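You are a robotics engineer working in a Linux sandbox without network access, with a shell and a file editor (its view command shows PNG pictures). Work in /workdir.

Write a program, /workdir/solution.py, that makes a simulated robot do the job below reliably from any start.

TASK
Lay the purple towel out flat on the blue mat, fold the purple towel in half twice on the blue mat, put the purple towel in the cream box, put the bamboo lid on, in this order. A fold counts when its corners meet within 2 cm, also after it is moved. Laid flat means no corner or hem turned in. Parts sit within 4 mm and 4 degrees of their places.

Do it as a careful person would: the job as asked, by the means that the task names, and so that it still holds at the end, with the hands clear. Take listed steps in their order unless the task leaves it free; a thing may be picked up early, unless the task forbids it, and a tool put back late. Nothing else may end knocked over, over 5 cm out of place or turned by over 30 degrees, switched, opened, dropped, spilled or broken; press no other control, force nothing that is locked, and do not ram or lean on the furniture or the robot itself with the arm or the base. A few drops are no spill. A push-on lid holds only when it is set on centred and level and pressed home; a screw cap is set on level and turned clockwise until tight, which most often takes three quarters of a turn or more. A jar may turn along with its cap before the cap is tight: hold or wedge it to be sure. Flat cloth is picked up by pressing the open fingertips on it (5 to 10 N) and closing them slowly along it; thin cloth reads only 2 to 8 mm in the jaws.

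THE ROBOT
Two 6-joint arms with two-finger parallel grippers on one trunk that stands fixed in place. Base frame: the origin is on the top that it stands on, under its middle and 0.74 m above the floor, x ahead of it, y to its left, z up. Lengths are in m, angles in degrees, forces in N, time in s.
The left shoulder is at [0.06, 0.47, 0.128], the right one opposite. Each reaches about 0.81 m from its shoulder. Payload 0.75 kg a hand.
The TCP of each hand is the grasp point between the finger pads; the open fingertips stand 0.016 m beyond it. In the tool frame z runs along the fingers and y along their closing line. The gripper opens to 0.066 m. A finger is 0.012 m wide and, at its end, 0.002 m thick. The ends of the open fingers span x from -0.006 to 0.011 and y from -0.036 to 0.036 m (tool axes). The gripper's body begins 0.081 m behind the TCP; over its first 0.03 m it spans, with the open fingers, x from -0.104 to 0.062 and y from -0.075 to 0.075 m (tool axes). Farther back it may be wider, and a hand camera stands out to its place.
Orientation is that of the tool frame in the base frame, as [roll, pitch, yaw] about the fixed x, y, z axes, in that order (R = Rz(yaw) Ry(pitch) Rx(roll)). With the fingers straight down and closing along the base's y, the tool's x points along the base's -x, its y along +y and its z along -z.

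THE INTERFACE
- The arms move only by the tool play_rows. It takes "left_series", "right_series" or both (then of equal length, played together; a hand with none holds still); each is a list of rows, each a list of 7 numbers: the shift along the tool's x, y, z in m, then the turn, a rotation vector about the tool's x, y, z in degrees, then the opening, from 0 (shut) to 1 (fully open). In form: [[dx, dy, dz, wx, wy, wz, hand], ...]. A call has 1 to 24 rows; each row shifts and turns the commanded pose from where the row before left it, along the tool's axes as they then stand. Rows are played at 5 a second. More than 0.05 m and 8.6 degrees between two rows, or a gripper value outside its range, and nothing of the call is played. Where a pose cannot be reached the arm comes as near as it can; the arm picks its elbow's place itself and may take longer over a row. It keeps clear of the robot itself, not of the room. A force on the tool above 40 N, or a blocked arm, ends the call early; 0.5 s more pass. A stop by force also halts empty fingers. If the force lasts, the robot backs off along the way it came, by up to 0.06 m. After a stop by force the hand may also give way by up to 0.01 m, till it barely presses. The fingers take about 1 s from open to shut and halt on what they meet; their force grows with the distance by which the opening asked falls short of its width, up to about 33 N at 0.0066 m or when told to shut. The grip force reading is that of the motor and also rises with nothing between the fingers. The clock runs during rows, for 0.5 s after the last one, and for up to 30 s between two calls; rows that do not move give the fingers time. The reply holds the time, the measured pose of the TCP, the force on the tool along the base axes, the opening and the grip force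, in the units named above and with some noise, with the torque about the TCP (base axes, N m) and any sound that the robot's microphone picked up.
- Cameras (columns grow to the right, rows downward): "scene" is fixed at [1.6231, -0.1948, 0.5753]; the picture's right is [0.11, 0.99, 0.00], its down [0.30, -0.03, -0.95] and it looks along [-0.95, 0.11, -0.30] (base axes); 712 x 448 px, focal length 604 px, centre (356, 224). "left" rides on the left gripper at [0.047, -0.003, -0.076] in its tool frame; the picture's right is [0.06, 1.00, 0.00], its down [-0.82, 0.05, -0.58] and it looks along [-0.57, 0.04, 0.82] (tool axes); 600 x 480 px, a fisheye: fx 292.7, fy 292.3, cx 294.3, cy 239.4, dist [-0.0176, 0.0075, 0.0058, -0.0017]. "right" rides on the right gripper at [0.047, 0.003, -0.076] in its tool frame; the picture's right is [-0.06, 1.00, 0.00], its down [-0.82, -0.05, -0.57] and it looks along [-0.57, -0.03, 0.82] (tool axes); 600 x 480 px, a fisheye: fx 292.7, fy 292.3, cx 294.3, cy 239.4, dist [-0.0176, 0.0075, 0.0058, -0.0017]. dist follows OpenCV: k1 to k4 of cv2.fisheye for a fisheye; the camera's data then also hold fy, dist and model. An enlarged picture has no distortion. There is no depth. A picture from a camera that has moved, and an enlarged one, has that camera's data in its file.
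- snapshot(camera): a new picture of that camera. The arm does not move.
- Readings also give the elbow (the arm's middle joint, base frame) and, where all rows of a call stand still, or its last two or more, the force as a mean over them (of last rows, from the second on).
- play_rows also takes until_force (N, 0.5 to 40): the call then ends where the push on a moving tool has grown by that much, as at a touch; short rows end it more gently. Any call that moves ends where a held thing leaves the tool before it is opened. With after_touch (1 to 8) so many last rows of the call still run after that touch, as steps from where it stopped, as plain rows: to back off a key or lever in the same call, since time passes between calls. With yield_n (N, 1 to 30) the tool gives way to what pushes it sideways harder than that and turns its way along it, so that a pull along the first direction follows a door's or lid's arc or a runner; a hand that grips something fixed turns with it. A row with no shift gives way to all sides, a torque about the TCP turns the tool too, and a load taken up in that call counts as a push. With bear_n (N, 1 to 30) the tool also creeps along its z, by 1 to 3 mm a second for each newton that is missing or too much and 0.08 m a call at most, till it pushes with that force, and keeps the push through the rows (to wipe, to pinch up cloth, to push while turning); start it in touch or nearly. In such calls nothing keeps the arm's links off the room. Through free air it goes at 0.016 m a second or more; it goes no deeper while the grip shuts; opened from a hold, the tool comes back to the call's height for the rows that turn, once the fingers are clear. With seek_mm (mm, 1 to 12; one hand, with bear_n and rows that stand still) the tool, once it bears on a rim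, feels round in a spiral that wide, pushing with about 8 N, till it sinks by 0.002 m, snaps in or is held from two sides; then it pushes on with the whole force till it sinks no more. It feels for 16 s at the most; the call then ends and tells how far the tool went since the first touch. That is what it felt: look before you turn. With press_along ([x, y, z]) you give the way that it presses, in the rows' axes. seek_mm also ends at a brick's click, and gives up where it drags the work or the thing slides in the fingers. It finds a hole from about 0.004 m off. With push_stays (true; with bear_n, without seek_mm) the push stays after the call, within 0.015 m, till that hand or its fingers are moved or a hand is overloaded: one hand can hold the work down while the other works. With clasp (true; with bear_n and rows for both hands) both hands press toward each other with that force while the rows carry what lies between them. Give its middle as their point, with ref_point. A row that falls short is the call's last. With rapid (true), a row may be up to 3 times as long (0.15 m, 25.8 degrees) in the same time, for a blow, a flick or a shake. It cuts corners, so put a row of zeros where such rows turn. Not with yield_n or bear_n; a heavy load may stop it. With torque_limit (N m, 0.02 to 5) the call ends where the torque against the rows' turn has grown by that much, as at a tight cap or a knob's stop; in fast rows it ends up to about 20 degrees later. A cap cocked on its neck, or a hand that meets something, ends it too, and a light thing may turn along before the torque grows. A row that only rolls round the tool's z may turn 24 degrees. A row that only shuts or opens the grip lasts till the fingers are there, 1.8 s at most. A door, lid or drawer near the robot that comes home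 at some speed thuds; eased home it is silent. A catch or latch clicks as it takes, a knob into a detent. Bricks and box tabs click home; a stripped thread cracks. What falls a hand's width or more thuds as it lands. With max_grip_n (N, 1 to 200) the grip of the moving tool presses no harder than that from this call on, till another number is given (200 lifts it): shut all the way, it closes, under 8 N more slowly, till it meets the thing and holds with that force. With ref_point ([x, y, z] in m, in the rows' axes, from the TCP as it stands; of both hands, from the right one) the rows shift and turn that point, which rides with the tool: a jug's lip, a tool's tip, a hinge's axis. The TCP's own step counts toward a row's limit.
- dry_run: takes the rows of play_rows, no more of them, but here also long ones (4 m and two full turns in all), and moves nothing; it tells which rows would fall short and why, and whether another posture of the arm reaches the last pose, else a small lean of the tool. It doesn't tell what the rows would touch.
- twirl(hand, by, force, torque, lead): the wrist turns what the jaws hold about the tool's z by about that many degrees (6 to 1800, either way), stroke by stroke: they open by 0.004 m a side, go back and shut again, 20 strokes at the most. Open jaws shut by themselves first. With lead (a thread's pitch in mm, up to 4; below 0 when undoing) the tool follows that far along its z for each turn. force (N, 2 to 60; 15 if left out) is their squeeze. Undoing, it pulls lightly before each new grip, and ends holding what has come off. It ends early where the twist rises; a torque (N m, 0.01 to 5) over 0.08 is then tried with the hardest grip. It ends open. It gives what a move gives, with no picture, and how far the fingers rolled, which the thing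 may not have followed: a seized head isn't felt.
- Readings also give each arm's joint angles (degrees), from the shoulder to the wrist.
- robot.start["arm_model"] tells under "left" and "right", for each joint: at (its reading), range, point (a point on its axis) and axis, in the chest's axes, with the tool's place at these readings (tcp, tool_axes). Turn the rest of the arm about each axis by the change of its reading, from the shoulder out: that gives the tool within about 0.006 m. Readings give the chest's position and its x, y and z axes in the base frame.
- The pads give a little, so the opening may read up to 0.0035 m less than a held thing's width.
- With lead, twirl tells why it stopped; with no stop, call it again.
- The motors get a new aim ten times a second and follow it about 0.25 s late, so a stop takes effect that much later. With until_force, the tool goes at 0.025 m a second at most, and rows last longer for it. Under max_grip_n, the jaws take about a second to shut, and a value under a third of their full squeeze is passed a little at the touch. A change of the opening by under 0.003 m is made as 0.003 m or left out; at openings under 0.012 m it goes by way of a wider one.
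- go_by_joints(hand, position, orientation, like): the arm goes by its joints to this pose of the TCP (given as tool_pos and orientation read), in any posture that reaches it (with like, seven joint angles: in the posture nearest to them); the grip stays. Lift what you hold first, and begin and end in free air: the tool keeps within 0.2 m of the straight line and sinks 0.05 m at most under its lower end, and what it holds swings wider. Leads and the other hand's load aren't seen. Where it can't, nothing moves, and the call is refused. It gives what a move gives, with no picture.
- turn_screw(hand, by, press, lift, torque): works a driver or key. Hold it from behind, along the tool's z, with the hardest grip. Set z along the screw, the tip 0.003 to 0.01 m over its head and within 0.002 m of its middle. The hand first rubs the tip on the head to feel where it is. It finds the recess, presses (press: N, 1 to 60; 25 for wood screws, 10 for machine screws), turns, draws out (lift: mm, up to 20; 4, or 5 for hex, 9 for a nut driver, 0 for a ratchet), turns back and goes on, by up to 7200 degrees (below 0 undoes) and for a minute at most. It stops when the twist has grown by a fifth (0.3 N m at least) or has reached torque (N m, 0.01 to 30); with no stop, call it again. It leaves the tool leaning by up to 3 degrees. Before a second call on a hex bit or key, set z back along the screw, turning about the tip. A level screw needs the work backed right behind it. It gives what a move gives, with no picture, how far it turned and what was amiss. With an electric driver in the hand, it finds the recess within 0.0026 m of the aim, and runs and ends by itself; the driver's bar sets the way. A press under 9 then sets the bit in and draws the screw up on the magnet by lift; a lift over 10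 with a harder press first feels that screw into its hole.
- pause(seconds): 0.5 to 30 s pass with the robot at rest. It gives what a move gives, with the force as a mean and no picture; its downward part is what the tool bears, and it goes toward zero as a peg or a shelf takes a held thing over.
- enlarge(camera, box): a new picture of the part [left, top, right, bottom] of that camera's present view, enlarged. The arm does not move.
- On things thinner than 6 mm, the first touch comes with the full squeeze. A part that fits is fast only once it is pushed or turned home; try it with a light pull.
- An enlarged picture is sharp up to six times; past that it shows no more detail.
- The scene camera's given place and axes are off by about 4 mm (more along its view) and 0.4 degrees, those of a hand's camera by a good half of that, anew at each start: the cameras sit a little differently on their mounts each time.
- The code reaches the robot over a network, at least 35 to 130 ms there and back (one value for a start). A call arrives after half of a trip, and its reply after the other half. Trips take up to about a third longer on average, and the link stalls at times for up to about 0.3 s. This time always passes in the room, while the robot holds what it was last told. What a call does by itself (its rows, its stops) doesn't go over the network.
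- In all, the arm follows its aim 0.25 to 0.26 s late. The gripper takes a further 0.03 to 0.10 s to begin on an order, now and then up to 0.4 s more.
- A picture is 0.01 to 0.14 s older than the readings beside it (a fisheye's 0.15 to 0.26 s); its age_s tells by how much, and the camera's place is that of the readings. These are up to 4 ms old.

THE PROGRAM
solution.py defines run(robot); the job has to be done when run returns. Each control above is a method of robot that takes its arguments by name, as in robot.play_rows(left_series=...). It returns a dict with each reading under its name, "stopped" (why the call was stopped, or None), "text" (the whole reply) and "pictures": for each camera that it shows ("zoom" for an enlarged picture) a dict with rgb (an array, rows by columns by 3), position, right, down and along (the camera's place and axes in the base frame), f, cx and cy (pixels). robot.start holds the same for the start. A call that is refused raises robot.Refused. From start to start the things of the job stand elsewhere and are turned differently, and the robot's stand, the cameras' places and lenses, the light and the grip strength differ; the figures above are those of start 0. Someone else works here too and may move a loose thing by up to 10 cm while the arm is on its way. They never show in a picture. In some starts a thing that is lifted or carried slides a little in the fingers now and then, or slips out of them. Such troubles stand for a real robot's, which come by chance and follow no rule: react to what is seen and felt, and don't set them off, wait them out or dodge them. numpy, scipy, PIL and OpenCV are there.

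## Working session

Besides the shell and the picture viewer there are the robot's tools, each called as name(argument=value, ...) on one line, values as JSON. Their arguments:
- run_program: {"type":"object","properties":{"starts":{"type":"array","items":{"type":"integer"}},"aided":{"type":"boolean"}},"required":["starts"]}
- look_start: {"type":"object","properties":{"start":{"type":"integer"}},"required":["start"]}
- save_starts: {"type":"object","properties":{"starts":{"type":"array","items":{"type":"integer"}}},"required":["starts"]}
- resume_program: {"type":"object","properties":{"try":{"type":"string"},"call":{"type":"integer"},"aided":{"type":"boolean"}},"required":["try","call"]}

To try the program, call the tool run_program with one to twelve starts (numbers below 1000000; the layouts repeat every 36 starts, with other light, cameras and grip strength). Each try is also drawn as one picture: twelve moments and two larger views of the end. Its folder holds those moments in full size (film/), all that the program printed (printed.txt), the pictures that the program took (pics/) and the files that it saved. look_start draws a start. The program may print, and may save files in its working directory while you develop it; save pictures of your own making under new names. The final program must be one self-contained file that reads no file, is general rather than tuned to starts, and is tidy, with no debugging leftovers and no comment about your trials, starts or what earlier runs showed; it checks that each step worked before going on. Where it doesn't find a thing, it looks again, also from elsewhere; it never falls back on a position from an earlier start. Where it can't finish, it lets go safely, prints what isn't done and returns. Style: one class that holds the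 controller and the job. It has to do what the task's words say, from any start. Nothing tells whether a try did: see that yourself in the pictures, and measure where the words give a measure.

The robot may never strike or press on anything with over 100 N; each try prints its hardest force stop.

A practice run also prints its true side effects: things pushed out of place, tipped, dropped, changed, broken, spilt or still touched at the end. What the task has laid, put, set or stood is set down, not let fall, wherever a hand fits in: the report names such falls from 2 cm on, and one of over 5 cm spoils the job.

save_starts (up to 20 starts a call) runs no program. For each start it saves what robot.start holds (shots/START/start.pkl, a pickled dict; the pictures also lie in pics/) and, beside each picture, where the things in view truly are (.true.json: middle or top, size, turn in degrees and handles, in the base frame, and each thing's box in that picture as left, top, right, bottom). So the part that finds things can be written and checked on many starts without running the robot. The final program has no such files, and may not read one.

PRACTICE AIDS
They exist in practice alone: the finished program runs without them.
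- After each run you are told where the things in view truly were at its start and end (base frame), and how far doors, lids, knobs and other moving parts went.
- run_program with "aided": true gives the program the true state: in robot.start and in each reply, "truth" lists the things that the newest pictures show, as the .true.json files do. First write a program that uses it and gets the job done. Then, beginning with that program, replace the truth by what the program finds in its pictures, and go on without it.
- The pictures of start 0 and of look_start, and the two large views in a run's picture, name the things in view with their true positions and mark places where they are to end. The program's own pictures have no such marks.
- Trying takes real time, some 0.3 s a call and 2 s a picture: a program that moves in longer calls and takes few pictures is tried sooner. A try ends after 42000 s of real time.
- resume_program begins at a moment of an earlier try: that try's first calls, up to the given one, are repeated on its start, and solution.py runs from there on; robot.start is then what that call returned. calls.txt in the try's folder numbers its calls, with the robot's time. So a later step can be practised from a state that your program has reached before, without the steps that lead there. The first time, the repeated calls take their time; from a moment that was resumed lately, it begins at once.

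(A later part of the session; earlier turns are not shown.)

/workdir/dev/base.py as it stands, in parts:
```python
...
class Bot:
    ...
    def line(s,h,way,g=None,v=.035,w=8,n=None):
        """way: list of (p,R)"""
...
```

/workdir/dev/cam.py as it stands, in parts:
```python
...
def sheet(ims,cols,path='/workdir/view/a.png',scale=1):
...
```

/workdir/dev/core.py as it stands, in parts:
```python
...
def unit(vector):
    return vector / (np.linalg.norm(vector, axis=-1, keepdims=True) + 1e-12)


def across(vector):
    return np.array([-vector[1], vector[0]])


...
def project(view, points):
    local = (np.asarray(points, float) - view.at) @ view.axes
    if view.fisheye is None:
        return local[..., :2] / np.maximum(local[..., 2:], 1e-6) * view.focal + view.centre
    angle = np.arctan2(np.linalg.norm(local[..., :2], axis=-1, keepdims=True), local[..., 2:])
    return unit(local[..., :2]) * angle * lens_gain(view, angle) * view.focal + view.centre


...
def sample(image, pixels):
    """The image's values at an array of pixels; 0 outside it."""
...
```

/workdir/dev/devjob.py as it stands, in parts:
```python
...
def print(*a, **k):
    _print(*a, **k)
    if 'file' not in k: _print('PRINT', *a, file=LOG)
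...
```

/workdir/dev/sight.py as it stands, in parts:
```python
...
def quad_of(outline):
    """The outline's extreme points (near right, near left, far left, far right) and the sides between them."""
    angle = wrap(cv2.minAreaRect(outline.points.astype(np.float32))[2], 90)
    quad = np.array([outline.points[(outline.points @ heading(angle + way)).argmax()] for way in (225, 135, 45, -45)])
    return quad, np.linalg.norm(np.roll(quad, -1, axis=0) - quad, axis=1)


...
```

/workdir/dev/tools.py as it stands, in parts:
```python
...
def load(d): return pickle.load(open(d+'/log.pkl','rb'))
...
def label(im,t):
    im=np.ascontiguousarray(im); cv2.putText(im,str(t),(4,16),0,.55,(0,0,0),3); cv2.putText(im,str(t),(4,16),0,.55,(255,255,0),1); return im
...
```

View /workdir/view/a.png

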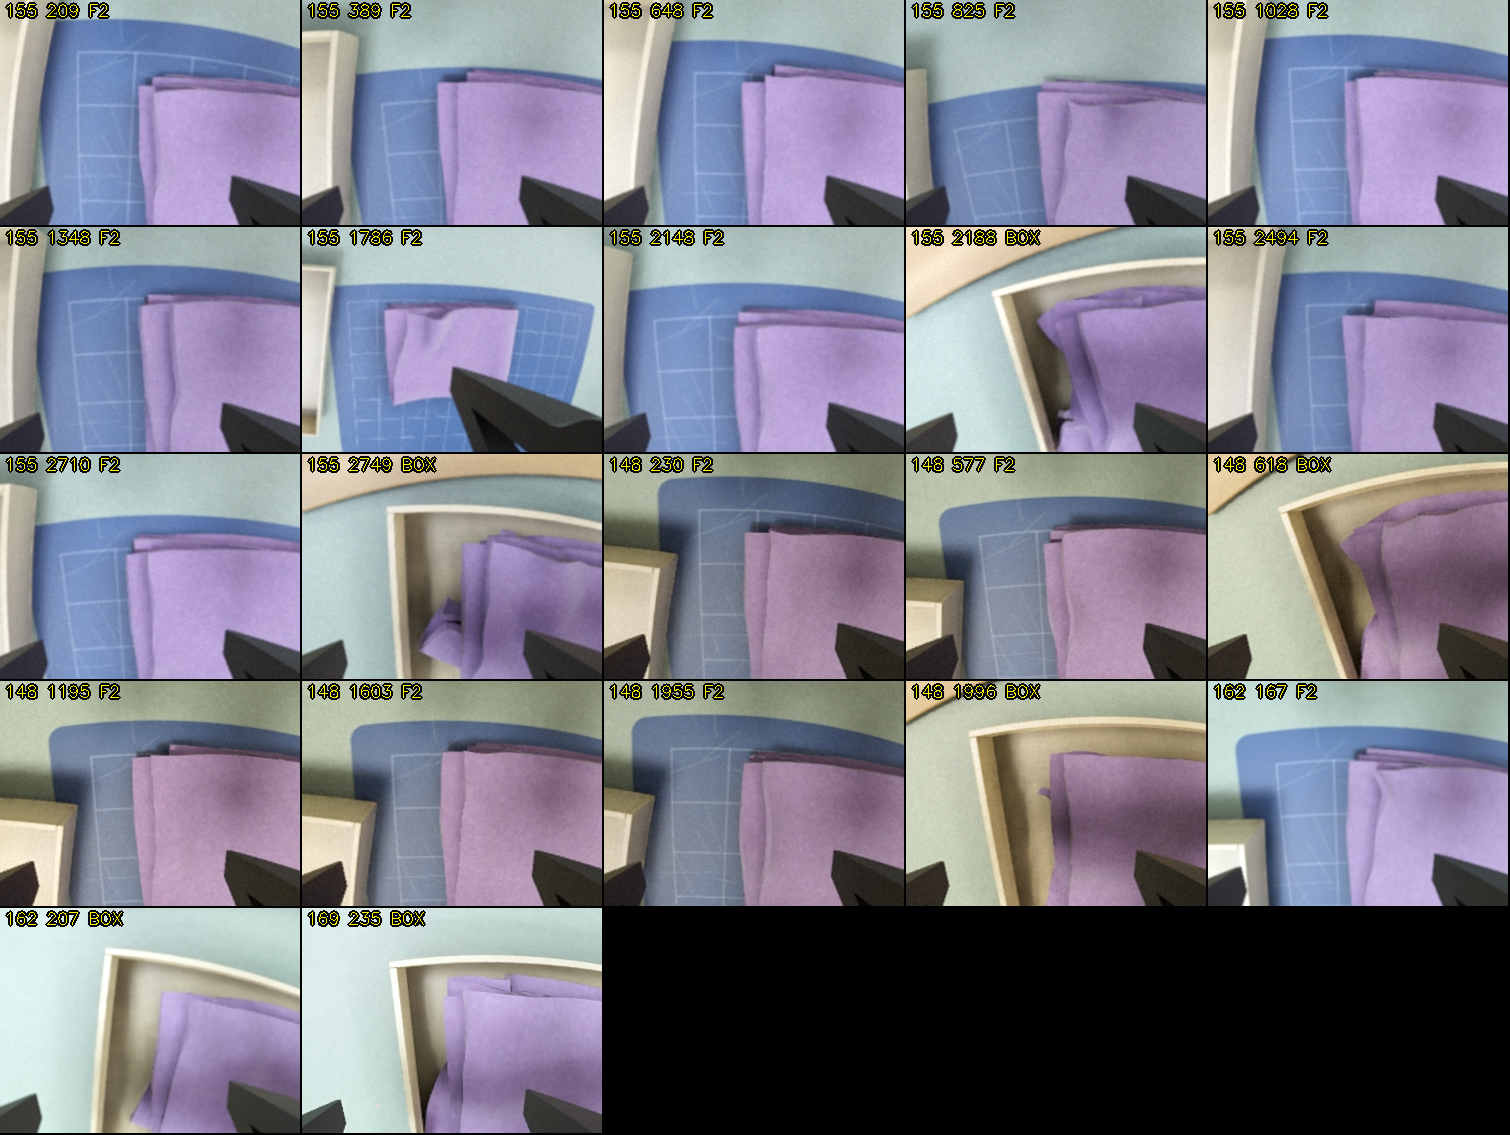

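```bash
cd /workdir/dev; cat t_lay2.py; python t_lay2.py 116 118 2>&1 | cut -c1-170 | head -120
```

```text
exec(open('/workdir/dev/tools.py').read())
f=lambda a: str((np.asarray(a)*1000).round().astype(int).tolist()).replace(', ',' ')
for n in sys.argv[1:]:
  for d in runs(n):
    V,C=load(d); txt=open(d+'/log.txt').read()
    m=re.findall(r'STEP put_in_box at #(\d+)',txt); r=re.findall(r'STEP release_stack at #(\d+)',txt)
    sc=re.findall(r'STEP fold_along at #(\d+)',txt)
    for s in sc:
        s=int(s); print(d[-12:],'scoop2 openings',[round(c[2]['left_opening']*1000,1) for c in C[s:s+16] if c[0]=='play_rows' and c[2]['left_opening']<0.02])
    if not m: continue
    a,b=int(m[-1]),int(r[-1]); st,args=pickle.load(open(f'{d}/states/{b}_release_stack.pkl','rb')); way=args[0]; order=None
    for k in range(a,b+8):
        name,kw,rd=C[k]; t=[t for t in rd.get('truth') or [] if t['name']=='purple towel']
        if not t or name!='play_rows': continue
        c=np.array(t[0]['own_corners'])
        if order is None: order=np.argsort(c[:,2])
        c=c[order]; tcp,axes=read_pose(rd,'right'); e=error_model('right',tcp,axes)@rd['offsets']['right']; axes=rotation(e[3:])@axes; tip=tcp+e[:3]+0.016*axes[:,2]
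        w=way if k>=b-6 else np.array([0,1.]); R=np.array([[w[0],w[1],0],[-w[1],w[0],0],[0,0,1]])
        if rd['right_opening']<0.02 or b<=k<b+2: print('  ',k+1,f"o{rd['right_opening']*1000:.1f}",'z',f(tip[2]),'corners-tip',f((c-tip)@R.T))
/116_start74 scoop2 openings [7.3, 6.3, 6.3, 6.3, 6.3]
   162 o15.5 z 9 corners-tip [[-10 40 -6] [-22 40 -6] [-20 32 -5] [-19 48 44]]
   163 o14.9 z 45 corners-tip [[-8 39 -11] [-19 43 -4] [-18 34 -4] [-15 48 45]]
   164 o14.9 z 231 corners-tip [[-5 32 -20] [-17 39 -15] [-17 30 -13] [-20 52 37]]
   165 o13.5 z 191 corners-tip [[-22 -4 -35] [-43 -6 -13] [-32 -9 -10] [-43 -3 47]]
   168 o13.5 z 104 corners-tip [[-6 21 -35] [-10 42 -13] [-12 32 -10] [-6 42 48]]
   171 o13.9 z 27 corners-tip [[-16 21 -19] [-12 39 -12] [-14 30 -10] [-5 40 47]]
   172 o50.8 z 23 corners-tip [[0 20 -16] [3 40 -15] [-2 31 -12] [-12 39 29]]
   173 o50.2 z 72 corners-tip [[-18 18 -64] [-18 39 -60] [-28 28 -54] [-29 34 -32]]
/116_start81 scoop2 openings [6.5, 5.9, 5.7, 5.7, 5.7, 5.7]
   147 o12.3 z 8 corners-tip [[-22 35 -5] [-26 33 -1] [-20 35 23] [-9 36 40]]
   148 o11.4 z 46 corners-tip [[-22 34 -5] [-25 34 4] [-17 34 26] [-5 35 43]]
   149 o11.4 z 232 corners-tip [[-21 32 -14] [-25 33 -6] [-20 37 17] [-10 42 34]]
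   150 o10.8 z 193 corners-tip [[-27 -22 -8] [-33 -20 6] [-27 -17 17] [-37 -3 38]]
   153 o10.8 z 102 corners-tip [[-25 23 -9] [-25 29 6] [-20 24 17] [-8 35 38]]
   156 o10.9 z 25 corners-tip [[-23 27 -7] [-25 27 6] [-20 23 18] [-9 34 38]]
   157 o50.1 z 22 corners-tip [[-7 30 -13] [-17 31 17] [-7 30 24] [2 32 34]]
   158 o49.9 z 69 corners-tip [[-24 38 -55] [-27 38 -49] [-20 34 -39] [-18 34 -28]]
/116_start88 scoop2 openings [7.1, 6.1, 5.8, 5.8, 5.8, 5.8]
   193 o15.0 z 12 corners-tip [[-20 36 -8] [-27 33 -3] [-24 23 -3] [-28 40 42]]
   194 o14.6 z 45 corners-tip [[-19 40 -1] [-26 36 -3] [-22 26 -2] [-24 41 42]]
   195 o14.3 z 229 corners-tip [[-16 38 -13] [-23 34 -16] [-20 25 -13] [-30 48 32]]
   196 o13.6 z 191 corners-tip [[-39 -24 -9] [-34 -32 -9] [-24 -23 -7] [-49 -19 46]]
   199 o13.3 z 105 corners-tip [[-24 39 -9] [-32 35 -9] [-22 25 -7] [-18 49 46]]
   202 o13.3 z 25 corners-tip [[-24 39 -9] [-32 34 -8] [-23 24 -6] [-17 49 46]]
   203 o49.6 z 20 corners-tip [[-7 42 -12] [-26 39 -12] [-30 31 -12] [-27 48 21]]
   204 o49.6 z 73 corners-tip [[-11 43 -65] [-28 40 -65] [-33 31 -65] [-34 43 -48]]
/116_start95 scoop2 openings [6.6, 5.9, 5.5, 5.5, 5.5, 5.5]
   180 o10.9 z 15 corners-tip [[-27 37 -6] [-31 39 4] [-29 30 9] [-10 40 49]]
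   181 o10.9 z 36 corners-tip [[-26 41 1] [-29 41 11] [-26 32 14] [-3 39 50]]
   182 o10.9 z 260 corners-tip [[-27 40 -4] [-29 42 5] [-27 33 10] [-6 45 45]]
   183 o10.1 z 188 corners-tip [[-44 -23 -3] [-50 -20 8] [-38 -21 14] [-46 3 47]]
   186 o10.1 z 103 corners-tip [[-29 40 -3] [-26 47 7] [-24 35 14] [-1 47 47]]
   189 o10.5 z 25 corners-tip [[-30 38 0] [-29 45 7] [-26 36 13] [2 44 50]]
   190 o50.3 z 21 corners-tip [[-10 47 -5] [-20 49 -2] [-29 39 3] [-25 46 13]]
   191 o49.9 z 73 corners-tip [[-17 50 -62] [-28 49 -61] [-33 41 -58] [-31 45 -46]]
116_start102 scoop2 openings [9.3, 9.3, 9.0, 9.0, 9.0, 9.0]
116_start109 scoop2 openings [7.6, 6.5, 6.5, 6.5, 6.5, 6.5]
   164 o10.4 z 12 corners-tip [[-24 18 -6] [-27 30 6] [-27 25 9] [-5 35 48]]
   165 o9.5 z 42 corners-tip [[-23 21 -5] [-23 34 8] [-24 28 11] [-2 37 47]]
   166 o9.5 z 236 corners-tip [[-26 11 -10] [-21 36 -5] [-22 31 0] [-7 44 37]]
   167 o9.4 z 191 corners-tip [[-19 -39 0] [-43 -31 3] [-38 -32 8] [-47 -10 44]]
   170 o9.4 z 105 corners-tip [[-41 13 0] [-39 38 4] [-38 33 9] [-16 45 46]]
   173 o9.5 z 24 corners-tip [[-42 13 9] [-42 33 7] [-40 31 13] [-3 36 53]]
   174 o50.6 z 19 corners-tip [[-34 12 -3] [-31 36 -3] [-36 32 5] [-33 37 22]]
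   175 o50.2 z 71 corners-tip [[-38 9 -58] [-35 35 -59] [-40 32 -53] [-39 38 -39]]
/118_start75 scoop2 openings [8.1, 6.6, 6.6, 6.6]
   141 o8.8 z 12 corners-tip [[-17 31 0] [-15 36 17] [-12 30 34] [-5 34 31]]
   142 o8.1 z 41 corners-tip [[-14 34 5] [-9 37 21] [-8 29 37] [-1 33 33]]
   143 o8.1 z 255 corners-tip [[-18 29 5] [-11 36 18] [-10 30 35] [-1 33 31]]
   144 o8.1 z 188 corners-tip [[-29 -28 4] [-37 -19 17] [-30 -20 34] [-37 -5 30]]
   147 o8.1 z 101 corners-tip [[-30 26 3] [-20 36 16] [-22 28 32] [-8 37 28]]
   150 o8.4 z 26 corners-tip [[-31 25 5] [-23 35 13] [-25 29 30] [-15 36 24]]
   151 o50.4 z 21 corners-tip [[-17 28 -10] [-9 35 -5] [-21 30 7] [-9 36 6]]
   152 o50.2 z 76 corners-tip [[-21 30 -65] [-16 32 -61] [-29 23 -50] [-15 33 -51]]
/118_start82 scoop2 openings [6.7, 6.0, 5.8, 5.8, 5.8, 5.8]
   151 o13.9 z 11 corners-tip [[-23 30 -8] [-27 33 -3] [-23 35 10] [-2 40 50]]
   152 o11.5 z 46 corners-tip [[-26 25 -6] [-19 37 1] [-19 35 12] [5 41 50]]
   153 o11.5 z 249 corners-tip [[-25 24 -11] [-17 37 -5] [-19 36 7] [0 47 45]]
   154 o10.8 z 185 corners-tip [[-19 -32 -4] [-33 -22 1] [-29 -28 11] [-43 -5 48]]
   157 o10.8 z 102 corners-tip [[-30 21 -4] [-20 34 1] [-26 31 12] [-2 44 48]]
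   160 o10.8 z 23 corners-tip [[-31 23 -3] [-22 33 0] [-26 31 11] [2 40 51]]
   161 o50.2 z 21 corners-tip [[-13 31 -13] [-25 40 -13] [-27 35 -5] [-23 39 10]]
   162 o49.9 z 74 corners-tip [[-19 33 -66] [-31 36 -66] [-33 30 -60] [-29 38 -45]]
/118_start89 scoop2 openings [7.8, 6.5, 6.5, 6.5]
   176 o9.7 z 12 corners-tip [[-29 35 -9] [-34 37 1] [-30 33 7] [1 44 41]]
   177 o9.2 z 42 corners-tip [[-30 35 -10] [-30 43 4] [-27 38 10] [5 45 41]]
   178 o9.2 z 252 corners-tip [[-26 40 -7] [-28 46 -1] [-26 41 5] [6 51 34]]
   179 o8.4 z 188 corners-tip [[-38 -14 -2] [-43 -19 7] [-38 -19 11] [-39 16 40]]
   182 o8.4 z 104 corners-tip [[-20 35 -3] [-25 40 6] [-24 35 10] [10 42 39]]
   185 o8.4 z 24 corners-tip [[-19 37 1] [-23 43 8] [-23 36 11] [11 40 41]]
   186 o50.2 z 19 corners-tip [[-8 34 6] [-21 35 6] [-21 38 20] [1 40 39]]
   187 o50.0 z 73 corners-tip [[-40 27 -65] [-31 41 -61] [-30 35 -53] [-20 41 -36]]
/118_start96 scoop2 openings [7.8, 6.9, 6.9, 6.9, 6.9]
   151 o11.0 z 13 corners-tip [[-36 32 2] [-36 43 13] [-26 49 38] [-12 43 39]]
   152 o10.8 z 44 corners-tip [[-34 37 5] [-31 47 14] [-24 52 36] [-8 44 38]]
   153 o10.6 z 235 corners-tip [[-31 40 -11] [-29 51 -3] [-28 60 19] [-15 52 27]]
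   154 o10.6 z 188 corners-tip [[-46 -11 1] [-54 -7 5] [-57 2 34] [-46 19 38]]
   157 o10.6 z 104 corners-tip [[-20 42 1] [-17 52 5] [-8 56 34] [11 48 38]]
   160 o10.6 z 27 corners-tip [[-18 44 1] [-16 52 4] [-2 54 39] [9 47 39]]
   161 o50.4 z 21 corners-tip [[-14 40 -2] [-15 48 19] [-9 52 25] [1 49 27]]
   162 o50.1 z 74 corners-tip [[-32 46 -54] [-27 54 -49] [-24 51 -41] [-11 50 -34]]
118_start103 scoop2 openings [6.7, 5.4, 5.4, 5.4, 5.4, 5.4]
   152 o11.9 z 12 corners-tip [[-37 33 -3] [-40 37 5] [-34 31 14] [-16 43 40]]
   153 o11.1 z 39 corners-tip [[-34 38 1] [-36 41 8] [-31 33 17] [-9 43 43]]
   154 o11.1 z 258 corners-tip [[-33 42 -8] [-35 46 -2] [-31 40 7] [-10 55 32]]
   155 o11.1 z 186 corners-tip [[-50 -8 -1] [-55 -6 6] [-48 -7 13] [-45 19 41]]
   158 o11.1 z 104 corners-tip [[-27 42 -2] [-28 48 4] [-26 42 12] [-1 50 41]]
   161 o11.3 z 20 corners-tip [[-28 40 -1] [-30 45 6] [-28 40 13] [-8 46 43]]
   162 o50.0 z 19 corners-tip [[-13 46 -8] [-16 51 2] [-18 43 12] [-6 49 27]]
   163 o49.7 z 70 corners-tip [[-31 39 -62] [-23 54 -48] [-24 45 -42] [-15 50 -31]]
118_start106 scoop2 openings [7.3, 6.2, 6.0, 6.2, 6.2, 6.0]
   161 o8.8 z 11 corners-tip [[-26 48 1] [-37 43 1] [-41 44 13] [-27 50 37]]
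   162 o8.6 z 38 corners-tip [[-26 49 -4] [-34 46 5] [-36 48 17] [-19 50 41]]
   163 o8.6 z 260 corners-tip [[-29 47 -7] [-34 48 -2] [-37 51 9] [-20 56 36]]
   164 o8.6 z 186 corners-tip [[-47 2 -4] [-49 -2 1] [-53 -7 14] [-50 17 44]]
   167 o8.3 z 104 corners-tip [[-10 45 -4] [-15 47 1] [-22 49 15] [4 52 45]]
   170 o8.3 z 23 corners-tip [[-12 45 -3] [-17 44 1] [-25 46 16] [4 52 45]]
   171 o50.2 z 19 corners-tip [[-12 36 -2] [-14 49 6] [-12 53 12] [-9 49 24]]
   172 o50.2 z 73 corners-tip [[-15 37 -55] [-18 48 -49] [-17 52 -42] [-15 48 -29]]
```

```bash
cd /workdir/dev; python - <<'EOF'
for s,ends in ((155,(158,287,471,602,750,972,1278,1506,1749,1898)),):
    L=[l.split() for l in open(f'/workdir/runs/120_start{s}/calls.txt')]
    for e in ends:
        print(e,' '.join(f"{L[i][3][:2] if L[i][3]!='pause' else '_'}{float(L[i][1])-float(L[i-1][1]):.1f}" for i in range(e-23,e-2) if L[i][3]!='pause'))
EOF
cat x_any.py; cat x_funcs.py | head -60; cat plan.json
```

```text
158 sn0.0 pl1.2 pl0.7 pl1.4 pl4.0 pl3.1 sn0.0 pl1.8 pl0.7 pl2.6 pl1.6 pl1.7 pl2.9 pl1.0 sn0.1 sn0.1 pl2.6 pl2.4
287 sn0.1 pl0.9 pl0.8 pl1.3 pl8.0 pl3.1 sn0.0 pl1.6 pl0.8 pl2.5 pl1.4 pl1.6 pl2.9 pl1.0 sn0.1 sn0.1 pl2.6 pl2.6
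471 pl0.9 pl0.7 pl1.4 pl8.0 pl3.1 sn0.0 pl1.6 pl0.8 pl0.8 pl0.7 pl2.6 pl1.4 pl1.4 pl3.0 pl0.9 sn0.0 sn0.2 pl2.5 pl2.6
602 pl1.1 pl0.8 pl1.4 pl3.9 pl3.2 sn0.0 pl1.7 pl0.7 pl0.8 pl0.7 pl2.6 pl1.6 pl1.3 pl3.0 pl0.9 sn0.0 sn0.2 pl2.6 pl2.5
750 sn0.0 pl1.1 pl0.8 pl1.3 pl3.8 pl3.2 sn0.1 pl1.6 pl0.7 pl0.8 pl2.6 pl1.3 pl1.6 pl3.0 pl0.9 sn0.0 sn0.1 pl2.6 pl2.6
972 sn0.0 pl0.9 pl0.8 pl1.3 pl4.2 pl3.3 sn0.0 pl1.7 pl0.7 pl2.6 pl1.4 pl1.3 pl3.0 pl0.9 sn0.0 sn0.2 pl2.6 pl2.5
1278 sn0.0 pl1.0 pl0.7 pl1.4 pl7.9 pl3.0 sn0.1 pl1.6 pl0.8 pl2.5 pl1.4 pl1.4 pl2.9 pl1.0 sn0.1 sn0.1 pl2.6 pl2.4
1506 sn0.0 pl0.9 pl0.8 pl1.4 pl3.1 pl3.2 sn0.1 pl1.6 pl0.7 pl0.8 pl2.6 pl1.3 pl1.6 pl3.0 pl0.9 sn0.1 sn0.1 pl2.6 pl2.6
1749 sn0.1 pl0.9 pl0.7 pl1.4 pl3.8 pl3.2 sn0.0 pl1.6 pl0.8 pl2.5 pl1.4 pl1.7 pl2.9 pl1.0 sn0.1 sn0.1 pl2.7 pl2.6
1898 pl0.9 pl0.7 pl1.4 pl3.8 pl3.1 sn0.0 pl1.6 pl0.8 pl0.7 pl0.8 pl2.5 pl1.4 pl1.4 pl2.9 pl1.0 sn0.1 sn0.1 pl2.6 pl2.8

def experiment(j):
    global CAP
    CAP = 3000
    import json
    k = int(open('/workdir/dev/k.txt').read()); open('/workdir/dev/k.txt', 'w').write(str(k + 1))
    plan = json.load(open('/workdir/dev/plan.json'))[k]; print('VARIANT', plan)
    st, args = pickle.load(open('/workdir/runs/' + plan[0] + '.pkl', 'rb')); vars(j).update(st); j.mat_doubt = np.zeros((6, 6))
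    for th in j.robot.truth or []: j.robot.known[th['name']] = th
    ORD = []; Z = []; f = lambda a: str((np.asarray(a) * 1000).round().astype(int).tolist()).replace(', ', ' ')
    def true():
        c = np.array(j.robot.known['purple towel']['own_corners'])
        if not ORD: ORD.extend(np.argsort(c[:, 2]))
        return c[ORD]
    def rep(tag, way, hand='right'):
        c = true(); R = np.array([[way[0], way[1], 0], [-way[1], way[0], 0], [0, 0, 1]]); t = j.robot.known['purple towel']
        print(tag, f"o{j.reading[hand + '_opening']*1000:.1f}", 'tip', f(j.pose(hand)[:3]), 'bottom', f(c[0]), 'rel', f((c[1:] - c[0]) @ R.T), 'top', t['top_z'], 'spread', round(1000 * np.linalg.norm(c[:, None, :2] - c[:, :2], axis=-1).max()))
    def shot(tag, hand='right'):
        Z.append((tag, j.picture(hand).rgb)); pickle.dump(Z, open('zoom.pkl', 'wb'))
    space = globals() | locals()
    exec(open('/workdir/dev/x_funcs.py').read(), space)
    exec(plan[1], space)
def order2():
    c = np.array(j.robot.known['purple towel']['own_corners']); o = np.argsort(c[:, 1]); ORD.extend([*o[:2][np.argsort(c[o[:2], 2])], *o[2:][np.argsort(-c[o[2:], 2])]])
def zoom(tag, at, half=60):
    j.reading = j.robot.pause(seconds=0.5); j.just_moved = False
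    q = project(j.box_seen, np.array(at)); box = [int(q[0] - half), int(q[1] - 0.75 * half), int(q[0] + half), int(q[1] + 0.75 * half)]
    Z.append((tag, j.robot.enlarge(camera='scene', box=box)['pictures']['zoom']['rgb'])); pickle.dump(Z, open('zoom.pkl', 'wb'))
def fold():
    j.box_seen = j.picture('scene'); order2(); j.fold_along(args[0]); rep('MAT', np.array([0, 1.]), 'left')
def carry(inset=0.035, shots=False, laying=LAYING, boxed=True):
    towel = j.survey(4 * LAYER); near_right, near_left, far_left, far_right = quad_of(towel)[0]
    inward = unit(near_left + far_left - near_right - far_right); edge = near_right + inset * unit(far_right - near_right); home = edge + 0.08 * inward
    way, middle = -heading(j.box[3] - 9), j.box[:2] - 0.021 * across(heading(j.box[3]))
    if not boxed: way, middle = heading(bearing(inward) - 9), home
    j.scoop('right', towel, edge, inward, 4); rep('scooped', inward)
    if shots: zoom('scooped', [*edge + 0.05 * inward, 0.03])
    j.carry_stack(home, inward, [(-0.028, 0.055), (-0.01, 0.08), (0.04, 0.16), (0.04, 0.25)]); rep('hanging', inward)
    if shots: zoom('hanging', [*home + 0.04 * inward, 0.19], 80)
    j.carry_stack(middle, way, laying[:4]); j.carry_stack(middle, way, laying[4:]); rep('laid', way)
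    if shots and not boxed: zoom('laid', [*edge + 0.06 * inward, 0.03])
    return way
def jaws(way, start, end, tilts, drift, n=10, **k):
    pin = j.inner_tip('right', way, start); j.holding.clear()
    j.play({'right': [pinning(pin - [*drift * s * way, 0], way, start + s * (end - start), tilts[0] + s * (tilts[1] - tilts[0])) for s in np.linspace(0, 1, n + 1)[1:]]}, **k)
    rep('opened', way); print('   pin moved', f((j.inner_tip('right', way, end) - pin)[:2] @ way), 'z', f(j.inner_tip('right', way, end)[2])); return pin
def lift(way, tag='UP', o=FULL_OPENING):
    pin = j.inner_tip('right', way, o)
    j.move({'right': [pinning(pin + [0, 0, rise], way, o, 2) for rise in (0.004, 0.06)]}); rep(tag, way)
def smooth(way, pin, ahead=0.04, force=3, drift=0.008, floor=0.005):
    at = np.array([*pin[:2] + ahead * way, 0])
    j.move({'right': [pinning(at + [0, 0, h], way, 0.012, 0) for h in (0.07, floor + 4 * LAYER)]}, grip=0.012 / FULL_OPENING)
    j.play({'right': [[*j.pose('right'), 0.012 / FULL_OPENING]] * 3}, bear_n=force); rep('pressed', way)
    jaws(way, 0.012, FULL_OPENING, (0, 0), drift, bear_n=force); lift(way, 'SMOOTH')
HEM = [(0.05, 0.2), (0.05, 0.135), (0.035, 0.105), (0.0, 0.075), (-0.022, 0.055), (-0.03, 0.042), (-0.027, 0.024)]
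def hem(inset=0.095, shots=True, laying=HEM, boxed=False):
    towel = j.survey(4 * LAYER); near_right, near_left, far_left, far_right = quad_of(towel)[0]
    inward = unit(far_left + far_right - near_right - near_left); edge = near_right + inset * unit(near_left - near_right); home = edge + 0.0715 * inward
    rep('BEFORE', inward)
    way, middle = (across(heading(j.box[3])), j.box[:2] + (0.095 - inset) * heading(j.box[3]) + 0.01 * across(heading(j.box[3]))) if boxed else (inward, home)
    j.scoop('right', towel, edge, inward, 4); rep('scooped', inward)
    if shots: zoom('scooped', [*edge + 0.05 * inward, 0.03])
    j.carry_stack(home, inward, [(-0.02, 0.055), (-0.005, 0.08), (0.03, 0.14), (0.03, 0.2)]); rep('hanging', inward)
    if shots: zoom('hanging', [*home + 0.03 * inward, 0.15], 70); shot('hanging')
    j.carry_stack(middle, way, laying[:4]); j.carry_stack(middle, way, laying[4:]); rep('laid', way)
    if shots and not boxed: zoom('laid', [*edge + 0.06 * inward, 0.03])
    return way

def held(p, z, bear, tilt, roll=0):
    w = heading(bear); return swung('right', posture('right', p, z, yaw_across(w)), tilt * w + roll * across(w))
def rel(tag, way):
    c = true(); p = j.pose('right'); R = np.array([[way[0], way[1], 0], [-way[1], way[0], 0], [0, 0, 1]])
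    print(tag, f"o{j.reading['right_opening']*1000:.1f} z{p[2]*1000:.0f} lean", (R[:2, :2] @ p[4:]).round().astype(int), 'Ar-tip', f((c[0] - p[:3]) @ R.T), 'rel', f((c[1:] - c[0]) @ R.T), 'top', j.robot.known['purple towel']['top_z'], 'spread', round(1000 * np.linalg.norm(c[:, None, :2] - c[:, :2], axis=-1).max()))
def box(share=0.5, hang=0, lay=None, shots=True, off=0.008):
    towel = j.survey(4 * LAYER); near_right, near_left, far_left, far_right = quad_of(towel)[0]
    inward = unit(far_left + far_right - near_right - near_left); edge = near_right + share * (near_left - near_right); home = edge + 0.0715 * inward; b0 = bearing(inward)
    way = -across(heading(j.box[3])); b1 = bearing(way); middle = j.box[:2] + off * way + (share - 0.5) * 0.189 * across(way)
    Z.append(('mat', j.views[-1]['rgb'])); j.scoop('right', towel, edge, inward, 4); rel('scooped', inward)
    j.move({'right': [held(home + a * inward, z, b0, t) for a, z, t in ((-0.02, 0.05, 15), (-0.005, 0.08, max(hang, 0)))]}, grip=0); rel('low', inward)
    j.move({'right': [held(home + 0.01 * inward, z, b0 + d, hang) for z, d in ((0.12, -10), (0.16, -50), (0.21, -90))]}, grip=0); rel('lifted', heading(b0 - 90))
    lay = lay or [(0.035, 0.22, hang, 0), (0.05, 0.14, hang, 0), (0.04, 0.108, hang, 0), (0.0, 0.075, hang, 0), (-0.022, 0.055, hang / 2 + 5, 0), (-0.03, 0.042, 15, 0), (-0.027, 0.024, 21, 0)]
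    for part in (lay[:1], lay[1:3], lay[3:4], lay[4:5], lay[5:]):
[["118_start89/states/185_release_stack","tamp()"]]
```

```bash
cd /workdir/dev; for d in ../runs/{099,100,101,102,103,104,105,106,107,108,109,110,111,112,113,114,115,116,117,118,119}_*; do [ -f $d/log.txt ] && echo -n "$(basename $d):$(grep -c 'STEP release_stack' $d/log.txt) "; done; echo; python t_bq.py 116 118 | cut -c1-200
```

```text
099_start110:0 100_start110:0 101_start110:1 102_start117:0 103_start117:0 104_start117:0 105_start117:0 106_start117:0 107_start124:0 108_start124:0 109_start124:0 110_start124:0 111_start124:0 112_start124:0 113_start117:1 114_start117:1 115_start124:1 116_start102:0 116_start109:1 116_start74:1 116_start81:1 116_start88:1 116_start95:1 117_start74:1 118_start103:1 118_start106:1 118_start75:1 118_start82:1 118_start89:1 118_start96:1 119_start89:0 
_start74 outline in box [-89 -72] [107 80] corners [[82 -50] [79 -71] [91 -62] [90 -68]] rect [195. 152.] area 0.0281 release 171
_start81 outline in box [-94 -70] [114 91] corners [[84 -68] [87 -68] [82 -64] [80 -63]] rect [148. 199.] area 0.027 release 156
_start88 outline in box [-91 -76] [108 86] corners [[87 -74] [93 -66] [70 -74] [92 -78]] rect [196. 151.] area 0.028 release 202
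_start95 outline in box [-89 -79] [114 86] corners [[77 -82] [87 -84] [93 -76] [91 -80]] rect [150. 197.] area 0.0277 release 189
start109 outline in box [-91 -79] [109 81] corners [[98 -69] [106 -45] [104 -68] [102 -72]] rect [150. 196.] area 0.0279 release 173
_start75 outline in box [-105 -70] [103 90] corners [[86 -63] [81 -64] [80 -65] [95 -57]] rect [198. 152.] area 0.0263 release 150
_start82 outline in box [-89 -77] [107 77] corners [[92 -72] [80 -66] [95 -66] [90 -73]] rect [196. 149.] area 0.027 release 160
_start89 outline in box [-91 -82] [112 77] corners [[103 -65] [91 -77] [92 -71] [81 -76]] rect [200. 150.] area 0.0272 release 185
_start96 outline in box [-89 -77] [116 73] corners [[93 -78] [87 -85] [84 -82] [72 -79]] rect [146. 203.] area 0.0274 release 160
start103 outline in box [-97 -87] [114 81] corners [[90 -78] [79 -91] [82 -83] [72 -86]] rect [149. 202.] area 0.0278 release 161
start106 outline in box [-95 -77] [113 81] corners [[79 -71] [80 -82] [79 -86] [77 -81]] rect [149. 204.] area 0.0277 release 170
```

View /workdir/view/a.png

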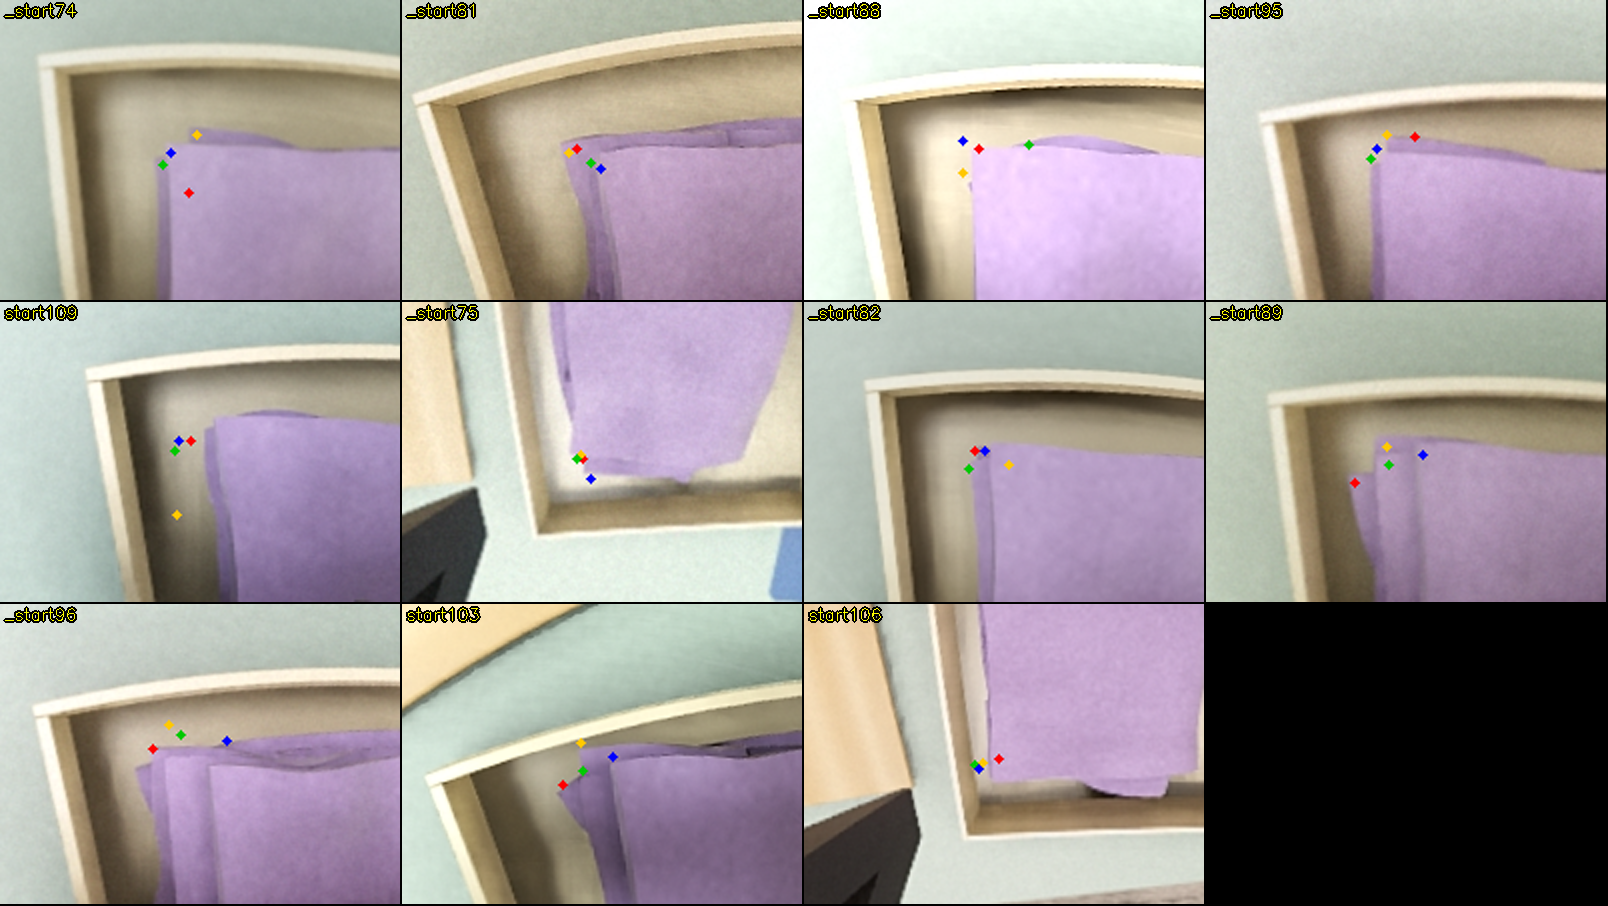

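```bash
cd /workdir/runs; for d in $(ls -d 0[6-9]* 1[01]*); do if grep -q VARIANT $d/printed.txt 2>/dev/null; then echo "$d $(grep VARIANT $d/printed.txt | cut -c1-170)"; fi; done | grep -i -E "carry|inset|box" | cut -c1-200 | tail -50; grep -n "STACK_INSET" ../dev/core_v*.py | cut -c1-170
```

```text
078_start40 VARIANT ['059_start40/states/104_fold_along', "j.box_seen=j.picture('scene'); order2(); j.fold_along(args[0]); rep('turned',np.array([0,1.]),'left')\non_mat(shots=True); 
079_start40 VARIANT ['059_start40/states/104_fold_along', "fold(); way=carry(shots=True,boxed=False); pin=jaws(way,STACK_HELD,FULL_OPENING,(21,7),0.006); at=[*pin[:2],0.03]; zoom('op
080_start40 VARIANT ['059_start40/states/104_fold_along', "fold(); way=carry(shots=True,boxed=False); pin=jaws(way,STACK_HELD,FULL_OPENING,(21,7),0.006); at=[*pin[:2],0.03]; zoom('op
081_start40 VARIANT ['059_start40/states/104_fold_along', "fold()\nfor inset in (0.095,0.075):\n way=hem(inset); pin=jaws(way,STACK_HELD,0.06,(21,9),0.006); at=[*pin[:2],0.03]; zoom(
083_start52 VARIANT ['082_start52/states/127_fold_along', 'fold(); box(0.5,-10)']
084_start52 VARIANT ['082_start52/states/127_fold_along', 'fold(); box(0.5,-10)']
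085_start52 VARIANT ['082_start52/states/127_fold_along', 'fold(); box(0.5,8,off=0,lay=[(0.035,0.22,8,-0.03),(0.05,0.14,8,-0.03),(0.042,0.108,8,-0.03),(0.003,0.075,8,-0.03),(-0.022,0
086_start52 VARIANT ['082_start52/states/127_fold_along', 'fold(); pat2((0.05,0.035)); box(0.5,-8,off=0,lay=lay(-8),shots=False); patbox((-0.02,0.005),(-0.02,-0.04))']
087_start40 VARIANT ['059_start40/states/104_fold_along', 'fold(); pat2((0.05,0.035)); box(0.5,-8,off=0,lay=lay(-8),shots=False); patbox((-0.02,0.005),(-0.02,-0.04))']
090_start52 VARIANT ['089_start52/states/18_survey', 'go(); loose(path=dpath()); loose(path=dpath(), boxed=True, shots=False)']
105_start117 VARIANT ['098_start117/s113', 'fold2(inset=0.07)']
110_start124 VARIANT ['098_start124/s128', 'fold2(inset=0.066,pictures=False)']
117_start74 VARIANT ['116_start74/states/150_put_in_box', 'trial(0.125, MOST_TILT=45)']
../dev/core_v10.py:32:FOLD_SHIFT, FOLD_INSET, STACK_INSET, STACK_SKEW = 0.0105, 0.025, 0.035, 9
../dev/core_v11.py:33:FOLD_SHIFT, FOLD_INSET, STACK_INSET, STACK_SKEW = 0.0115, 0.05, 0.035, 9
../dev/core_v13.py:33:FOLD_SHIFT, FOLD_INSET, STACK_INSET, STACK_SKEW = 0.0115, 0.05, 0.043, 10
../dev/core_v14.py:33:FOLD_SHIFT, FOLD_INSET, STACK_INSET, STACK_SKEW = 0.0105, 0.05, 0.043, 10
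../dev/core_v15.py:33:FOLD_SHIFT, FOLD_INSET, STACK_INSET, STACK_SKEW = 0.0105, 0.05, 0.043, 10
../dev/core_v16.py:33:FOLD_SHIFT, FOLD_INSET, STACK_INSET, STACK_SKEW = 0.0105, 0.05, 0.043, 10
../dev/core_v17.py:33:FOLD_SHIFT, FOLD_INSET, STACK_INSET, STACK_SKEW = 0.0055, 0.05, 0.043, 10
../dev/core_v2.py:24:STACK_INSET, STACK_BITE, STACK_GRIP = 0.06, 0.02, 1.0
../dev/core_v5.py:30:STACK_INSET, STACK_ROOM, STACK_HELD, STACK_LEAST = 0.06, 0.065, 0.012, 0.0096
../dev/core_v6.py:30:STACK_INSET, STACK_ROOM, STACK_HELD, STACK_LEAST = 0.06, 0.065, 0.012, 0.008
../dev/core_v7.py:32:FOLD_INSET, STACK_INSET = 0.05, 0.06
../dev/core_v8.py:32:FOLD_INSET, STACK_INSET = 0.05, 0.06
../dev/core_v9.py:32:FOLD_INSET, STACK_INSET, STACK_SKEW = 0.05, 0.035, 9
```

```bash
cd /workdir/runs; for d in 06[0-9]_* 07[0-9]_* 08[0-9]_* 09[0-7]_*; do if [ -f $d/solution.py ]; then echo "$d $(grep -o 'STACK_INSET.*' $d/solution.py | head -1 | cut -c1-70) | $(grep -o 'VARIANT.*' $d/printed.txt | head -1 | cut -c1-110) | $(grep -o 'spread [0-9]*' $d/printed.txt | awk '{printf $2" "}')"; fi; done | awk -F'_start' '{k=$1; if(k!=p) print; p=k}' | cut -c1-260; cat ../dev/t_z3.py | head -20; sed -n 60,140p ../dev/x_funcs.py | grep -n "^def " 
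```

```text
060_start42 STACK_INSET = 0.05, 0.06 | VARIANT {'side': 0.035, 'mid': 0.018} | 17 16 16 14 15 14 14 14 14 14 
061_start42 STACK_INSET = 0.05, 0.06 | VARIANT {'f': 2} | 17 16 17 11 11 12 14 22 14 15 
062_start42 STACK_INSET = 0.05, 0.06 | VARIANT {'side': 0.025, 'mid': 0.025, 'rot': -12, 'f': 4} | 17 14 14 13 13 13 13 28 18 18 
063_start42 STACK_INSET = 0.05, 0.06 | VARIANT {} | 17 17 17 12 13 12 11 18 20 20 
064_start42 STACK_INSET = 0.05, 0.06 | VARIANT {'laying': [[-0.025, 0.068], [-0.036, 0.05], [-0.038, 0.022]]} | 17 14 14 11 10 12 13 21 16 16 
065_start44 STACK_INSET, STACK_SKEW = 0.05, 0.035, 9 |  | 
066_start42 STACK_INSET, STACK_SKEW = 0.05, 0.035, 9 | VARIANT {} | 17 14 14 22 15 15 16 13 19 30 30 
067_start44 STACK_INSET, STACK_SKEW = 0.05, 0.035, 9 | VARIANT ['065_start44/states/190_release_stack', "rep('start',way); shot('start'); opening(); shot('open'); le | 16 14 14 14 
068_start44 STACK_INSET, STACK_SKEW = 0.05, 0.035, 9 | VARIANT ['065_start44/states/190_release_stack', "rep('start',way); press(); opening(bear_n=5); shot('open');  | 16 14 42 22 25 
069_start44 STACK_INSET, STACK_SKEW = 0.05, 0.035, 9 | VARIANT ['065_start44/states/190_release_stack', "rep('start',way); press(); opening(.04,14,bear_n=5); shot('o | 16 14 11 6 6 
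070_start44 STACK_INSET, STACK_SKEW = 0.05, 0.035, 9 | VARIANT ['065_start44/states/190_release_stack', "rep('start',way); opening(.044,13); shot('open'); leave([(.0 | 16 15 16 16 
071_start46 STACK_INSET, STACK_SKEW = 0.05, 0.035, 9 | VARIANT ['065_start46/states/184_release_stack', "rep('start',way); shot('start'); press(); opening(.04,14,bea | 31 35 57 24 21 
072_start46 STACK_INSET, STACK_SKEW = 0.05, 0.035, 9 | VARIANT ['065_start46/states/184_release_stack', "rep('start',way); opening(.044,13); shot('open'); leave([(.0 | 31 17 19 19 
073_start46 STACK_INSET, STACK_SKEW = 0.05, 0.035, 9 | VARIANT ['065_start46/states/184_release_stack', "rep('start',way); opening(); shot('open'); leave([(0,0,.003, | 31 18 19 19 
074_start40 STACK_INSET, STACK_SKEW = 0.05, 0.035, 9 | VARIANT ['059_start40/states/104_fold_along', 'fold2(0.05, 0.036, (0.04,0))'] | 40 14 14 
075_start40 STACK_INSET, STACK_SKEW = 0.05, 0.035, 9 | VARIANT ['059_start40/states/104_fold_along', 'fold2(0.035)'] | 38 23 21 
076_start40 STACK_INSET, STACK_SKEW = 0.05, 0.035, 9 | VARIANT ['059_start40/states/104_fold_along', 'fold2(0.022, 0.036, (0.04,0))'] | 36 19 19 
077_start48 STACK_INSET, STACK_SKEW = 0.0105, 0.025, 0.035, 9 |  | 
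078_start40  | VARIANT ['059_start40/states/104_fold_along', "j.box_seen=j.picture('scene'); order2(); j.fold_along(args[0]); | 13 13 12 68 72 74 74 74 75 49 28 28 28 59 
079_start40 STACK_INSET, STACK_SKEW = 0.0115, 0.05, 0.035, 9 | VARIANT ['059_start40/states/104_fold_along', "fold(); way=carry(shots=True,boxed=False); pin=jaws(way,STACK_H | 13 15 12 21 
080_start40 STACK_INSET, STACK_SKEW = 0.0115, 0.05, 0.035, 9 | VARIANT ['059_start40/states/104_fold_along', "fold(); way=carry(shots=True,boxed=False); pin=jaws(way,STACK_H | 13 22 15 24 28 28 28 28 25 25 24 22 
081_start40 STACK_INSET, STACK_SKEW = 0.0115, 0.05, 0.035, 9 | VARIANT ['059_start40/states/104_fold_along', "fold()\nfor inset in (0.095,0.075):\n way=hem(inset); pin=jaws( | 11 11 13 50 17 14 14 14 19 28 23 22 22 
082_start52  |  | 
083_start52  | VARIANT ['082_start52/states/127_fold_along', 'fold(); box(0.5,-10)'] | 
084_start52  | VARIANT ['082_start52/states/127_fold_along', 'fold(); box(0.5,-10)'] | 18 16 45 123 129 109 98 102 35 19 
085_start52  | VARIANT ['082_start52/states/127_fold_along', 'fold(); box(0.5,8,off=0,lay=[(0.035,0.22,8,-0.03),(0.05,0.14,8, | 13 17 28 152 85 69 31 23 24 24 
086_start52  | VARIANT ['082_start52/states/127_fold_along', 'fold(); pat2((0.05,0.035)); box(0.5,-8,off=0,lay=lay(-8),shots= | 16 16 17 33 59 50 47 39 32 25 26 26 25 
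087_start40  | VARIANT ['059_start40/states/104_fold_along', 'fold(); pat2((0.05,0.035)); box(0.5,-8,off=0,lay=lay(-8),shots= | 14 14 18 21 69 79 71 69 72 66 67 68 68 
088_start52  | VARIANT ['082_start52/states/127_fold_along', 'fold(); loose(65); loose(45, shots=False); loose(80, shots=Fals | 16 16 14 116 60 33 36 44 44 36 46 39 37 39 53 53 55 
089_start52  | VARIANT ['082_start52/states/127_fold_along', 'fold(); clear(); loose(65); loose(45, shots=False); loose(75, s | 17 16 15 23 24 16 16 27 27 15 27 26 25 12 22 21 20 23 24 23 19 27 
090_start52  | VARIANT ['089_start52/states/18_survey', 'go(); loose(path=dpath()); loose(path=dpath(), boxed=True, shots=Fal | 16 16 19 11 11 12 17 17 13 13 12 11 14 39 
091_start52 STACK_INSET, STACK_SKEW = 0.0115, 0.05, 0.043, 10 | VARIANT ['089_start52/states/18_survey', 'real()'] | 16 21 
092_start40 STACK_INSET, STACK_SKEW = 0.0115, 0.05, 0.043, 10 | VARIANT ['059_start40/states/104_fold_along', 'fold(); real()'] | 15 15 16 
093_start56 STACK_INSET, STACK_SKEW = 0.0115, 0.05, 0.043, 10 |  | 
094_start52 STACK_INSET, STACK_SKEW = 0.0115, 0.05, 0.043, 10 | VARIANT ['089_start52/states/18_survey', 'nips()'] | 
095_start56 STACK_INSET, STACK_SKEW = 0.0105, 0.05, 0.043, 10 |  | 
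096_start56 STACK_INSET, STACK_SKEW = 0.0105, 0.05, 0.043, 10 |  | 
097_start53 STACK_INSET, STACK_SKEW = 0.0105, 0.05, 0.043, 10 |  | 
exec(open('/workdir/dev/tools.py').read())
sheet([label(cv2.resize(im,(480,360),interpolation=cv2.INTER_AREA),f'{n} {t}') for n in sys.argv[1:] for t,im in pickle.load(open(runs(n)[0]+'/zoom.pkl','rb'))],3)
7:def pat(hand, spot, yaw, floor=0, force=4, grip=0.7, tag='pat', way=np.array([0, 1.])):
11:def pat2(*insets):
14:def patbox(*places):
17:def lay(t=-5, drag=1):
19:def spath(t):
22:def loose(t=65, inset=0.035, skew=9, boxed=False, shots=True, path=None, off=(0, 0.021)):
41:def clear():
50:def dpath(t=21, drag=0.03, z=0.02):
52:def go(): j.box_seen = j.picture('scene')
53:def real():
59:def nip(hand, spot, yaw, grip, force, rows=12):
65:def nips():
68:def order4():
70:def big(tag, hand, at, half=50):
73:def watch_down(held=0.006):
```

```bash
cd /workdir/dev; cat > t_zz.py <<'EOF'
exec(open('/workdir/dev/tools.py').read())
ims=[]
for s in (155,148,162):
    for tag,t,tw,vs,u in pickle.load(open(f'/tmp/r2_{s}.pkl','rb')):
        if u is None or tag!='F2': continue
        q=quad_of(tw)[0]; al=unit(q[1]-q[0]); ac=across(al)*-1
        a,b=np.meshgrid(np.arange(-0.012,0.048,0.0002),np.arange(-0.015,0.03,0.0002))
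        P=q[0]+a[...,None]*al+b[...,None]*ac
        im=sample(u.rgb,project(u,np.dstack([P,np.full(P.shape[:2],0.014)]))).astype(np.float32)
        im=np.clip((im-im.mean())*1.6+128,0,255).astype(np.uint8)
        for k in range(0,300,50): cv2.line(im,(k,215),(k,224),(255,255,0),1)
        ims.append(label(im,f'{s} {t:.0f}'))
sheet(ims,5)
EOF
python t_zz.py
```

```text
(no output)
```

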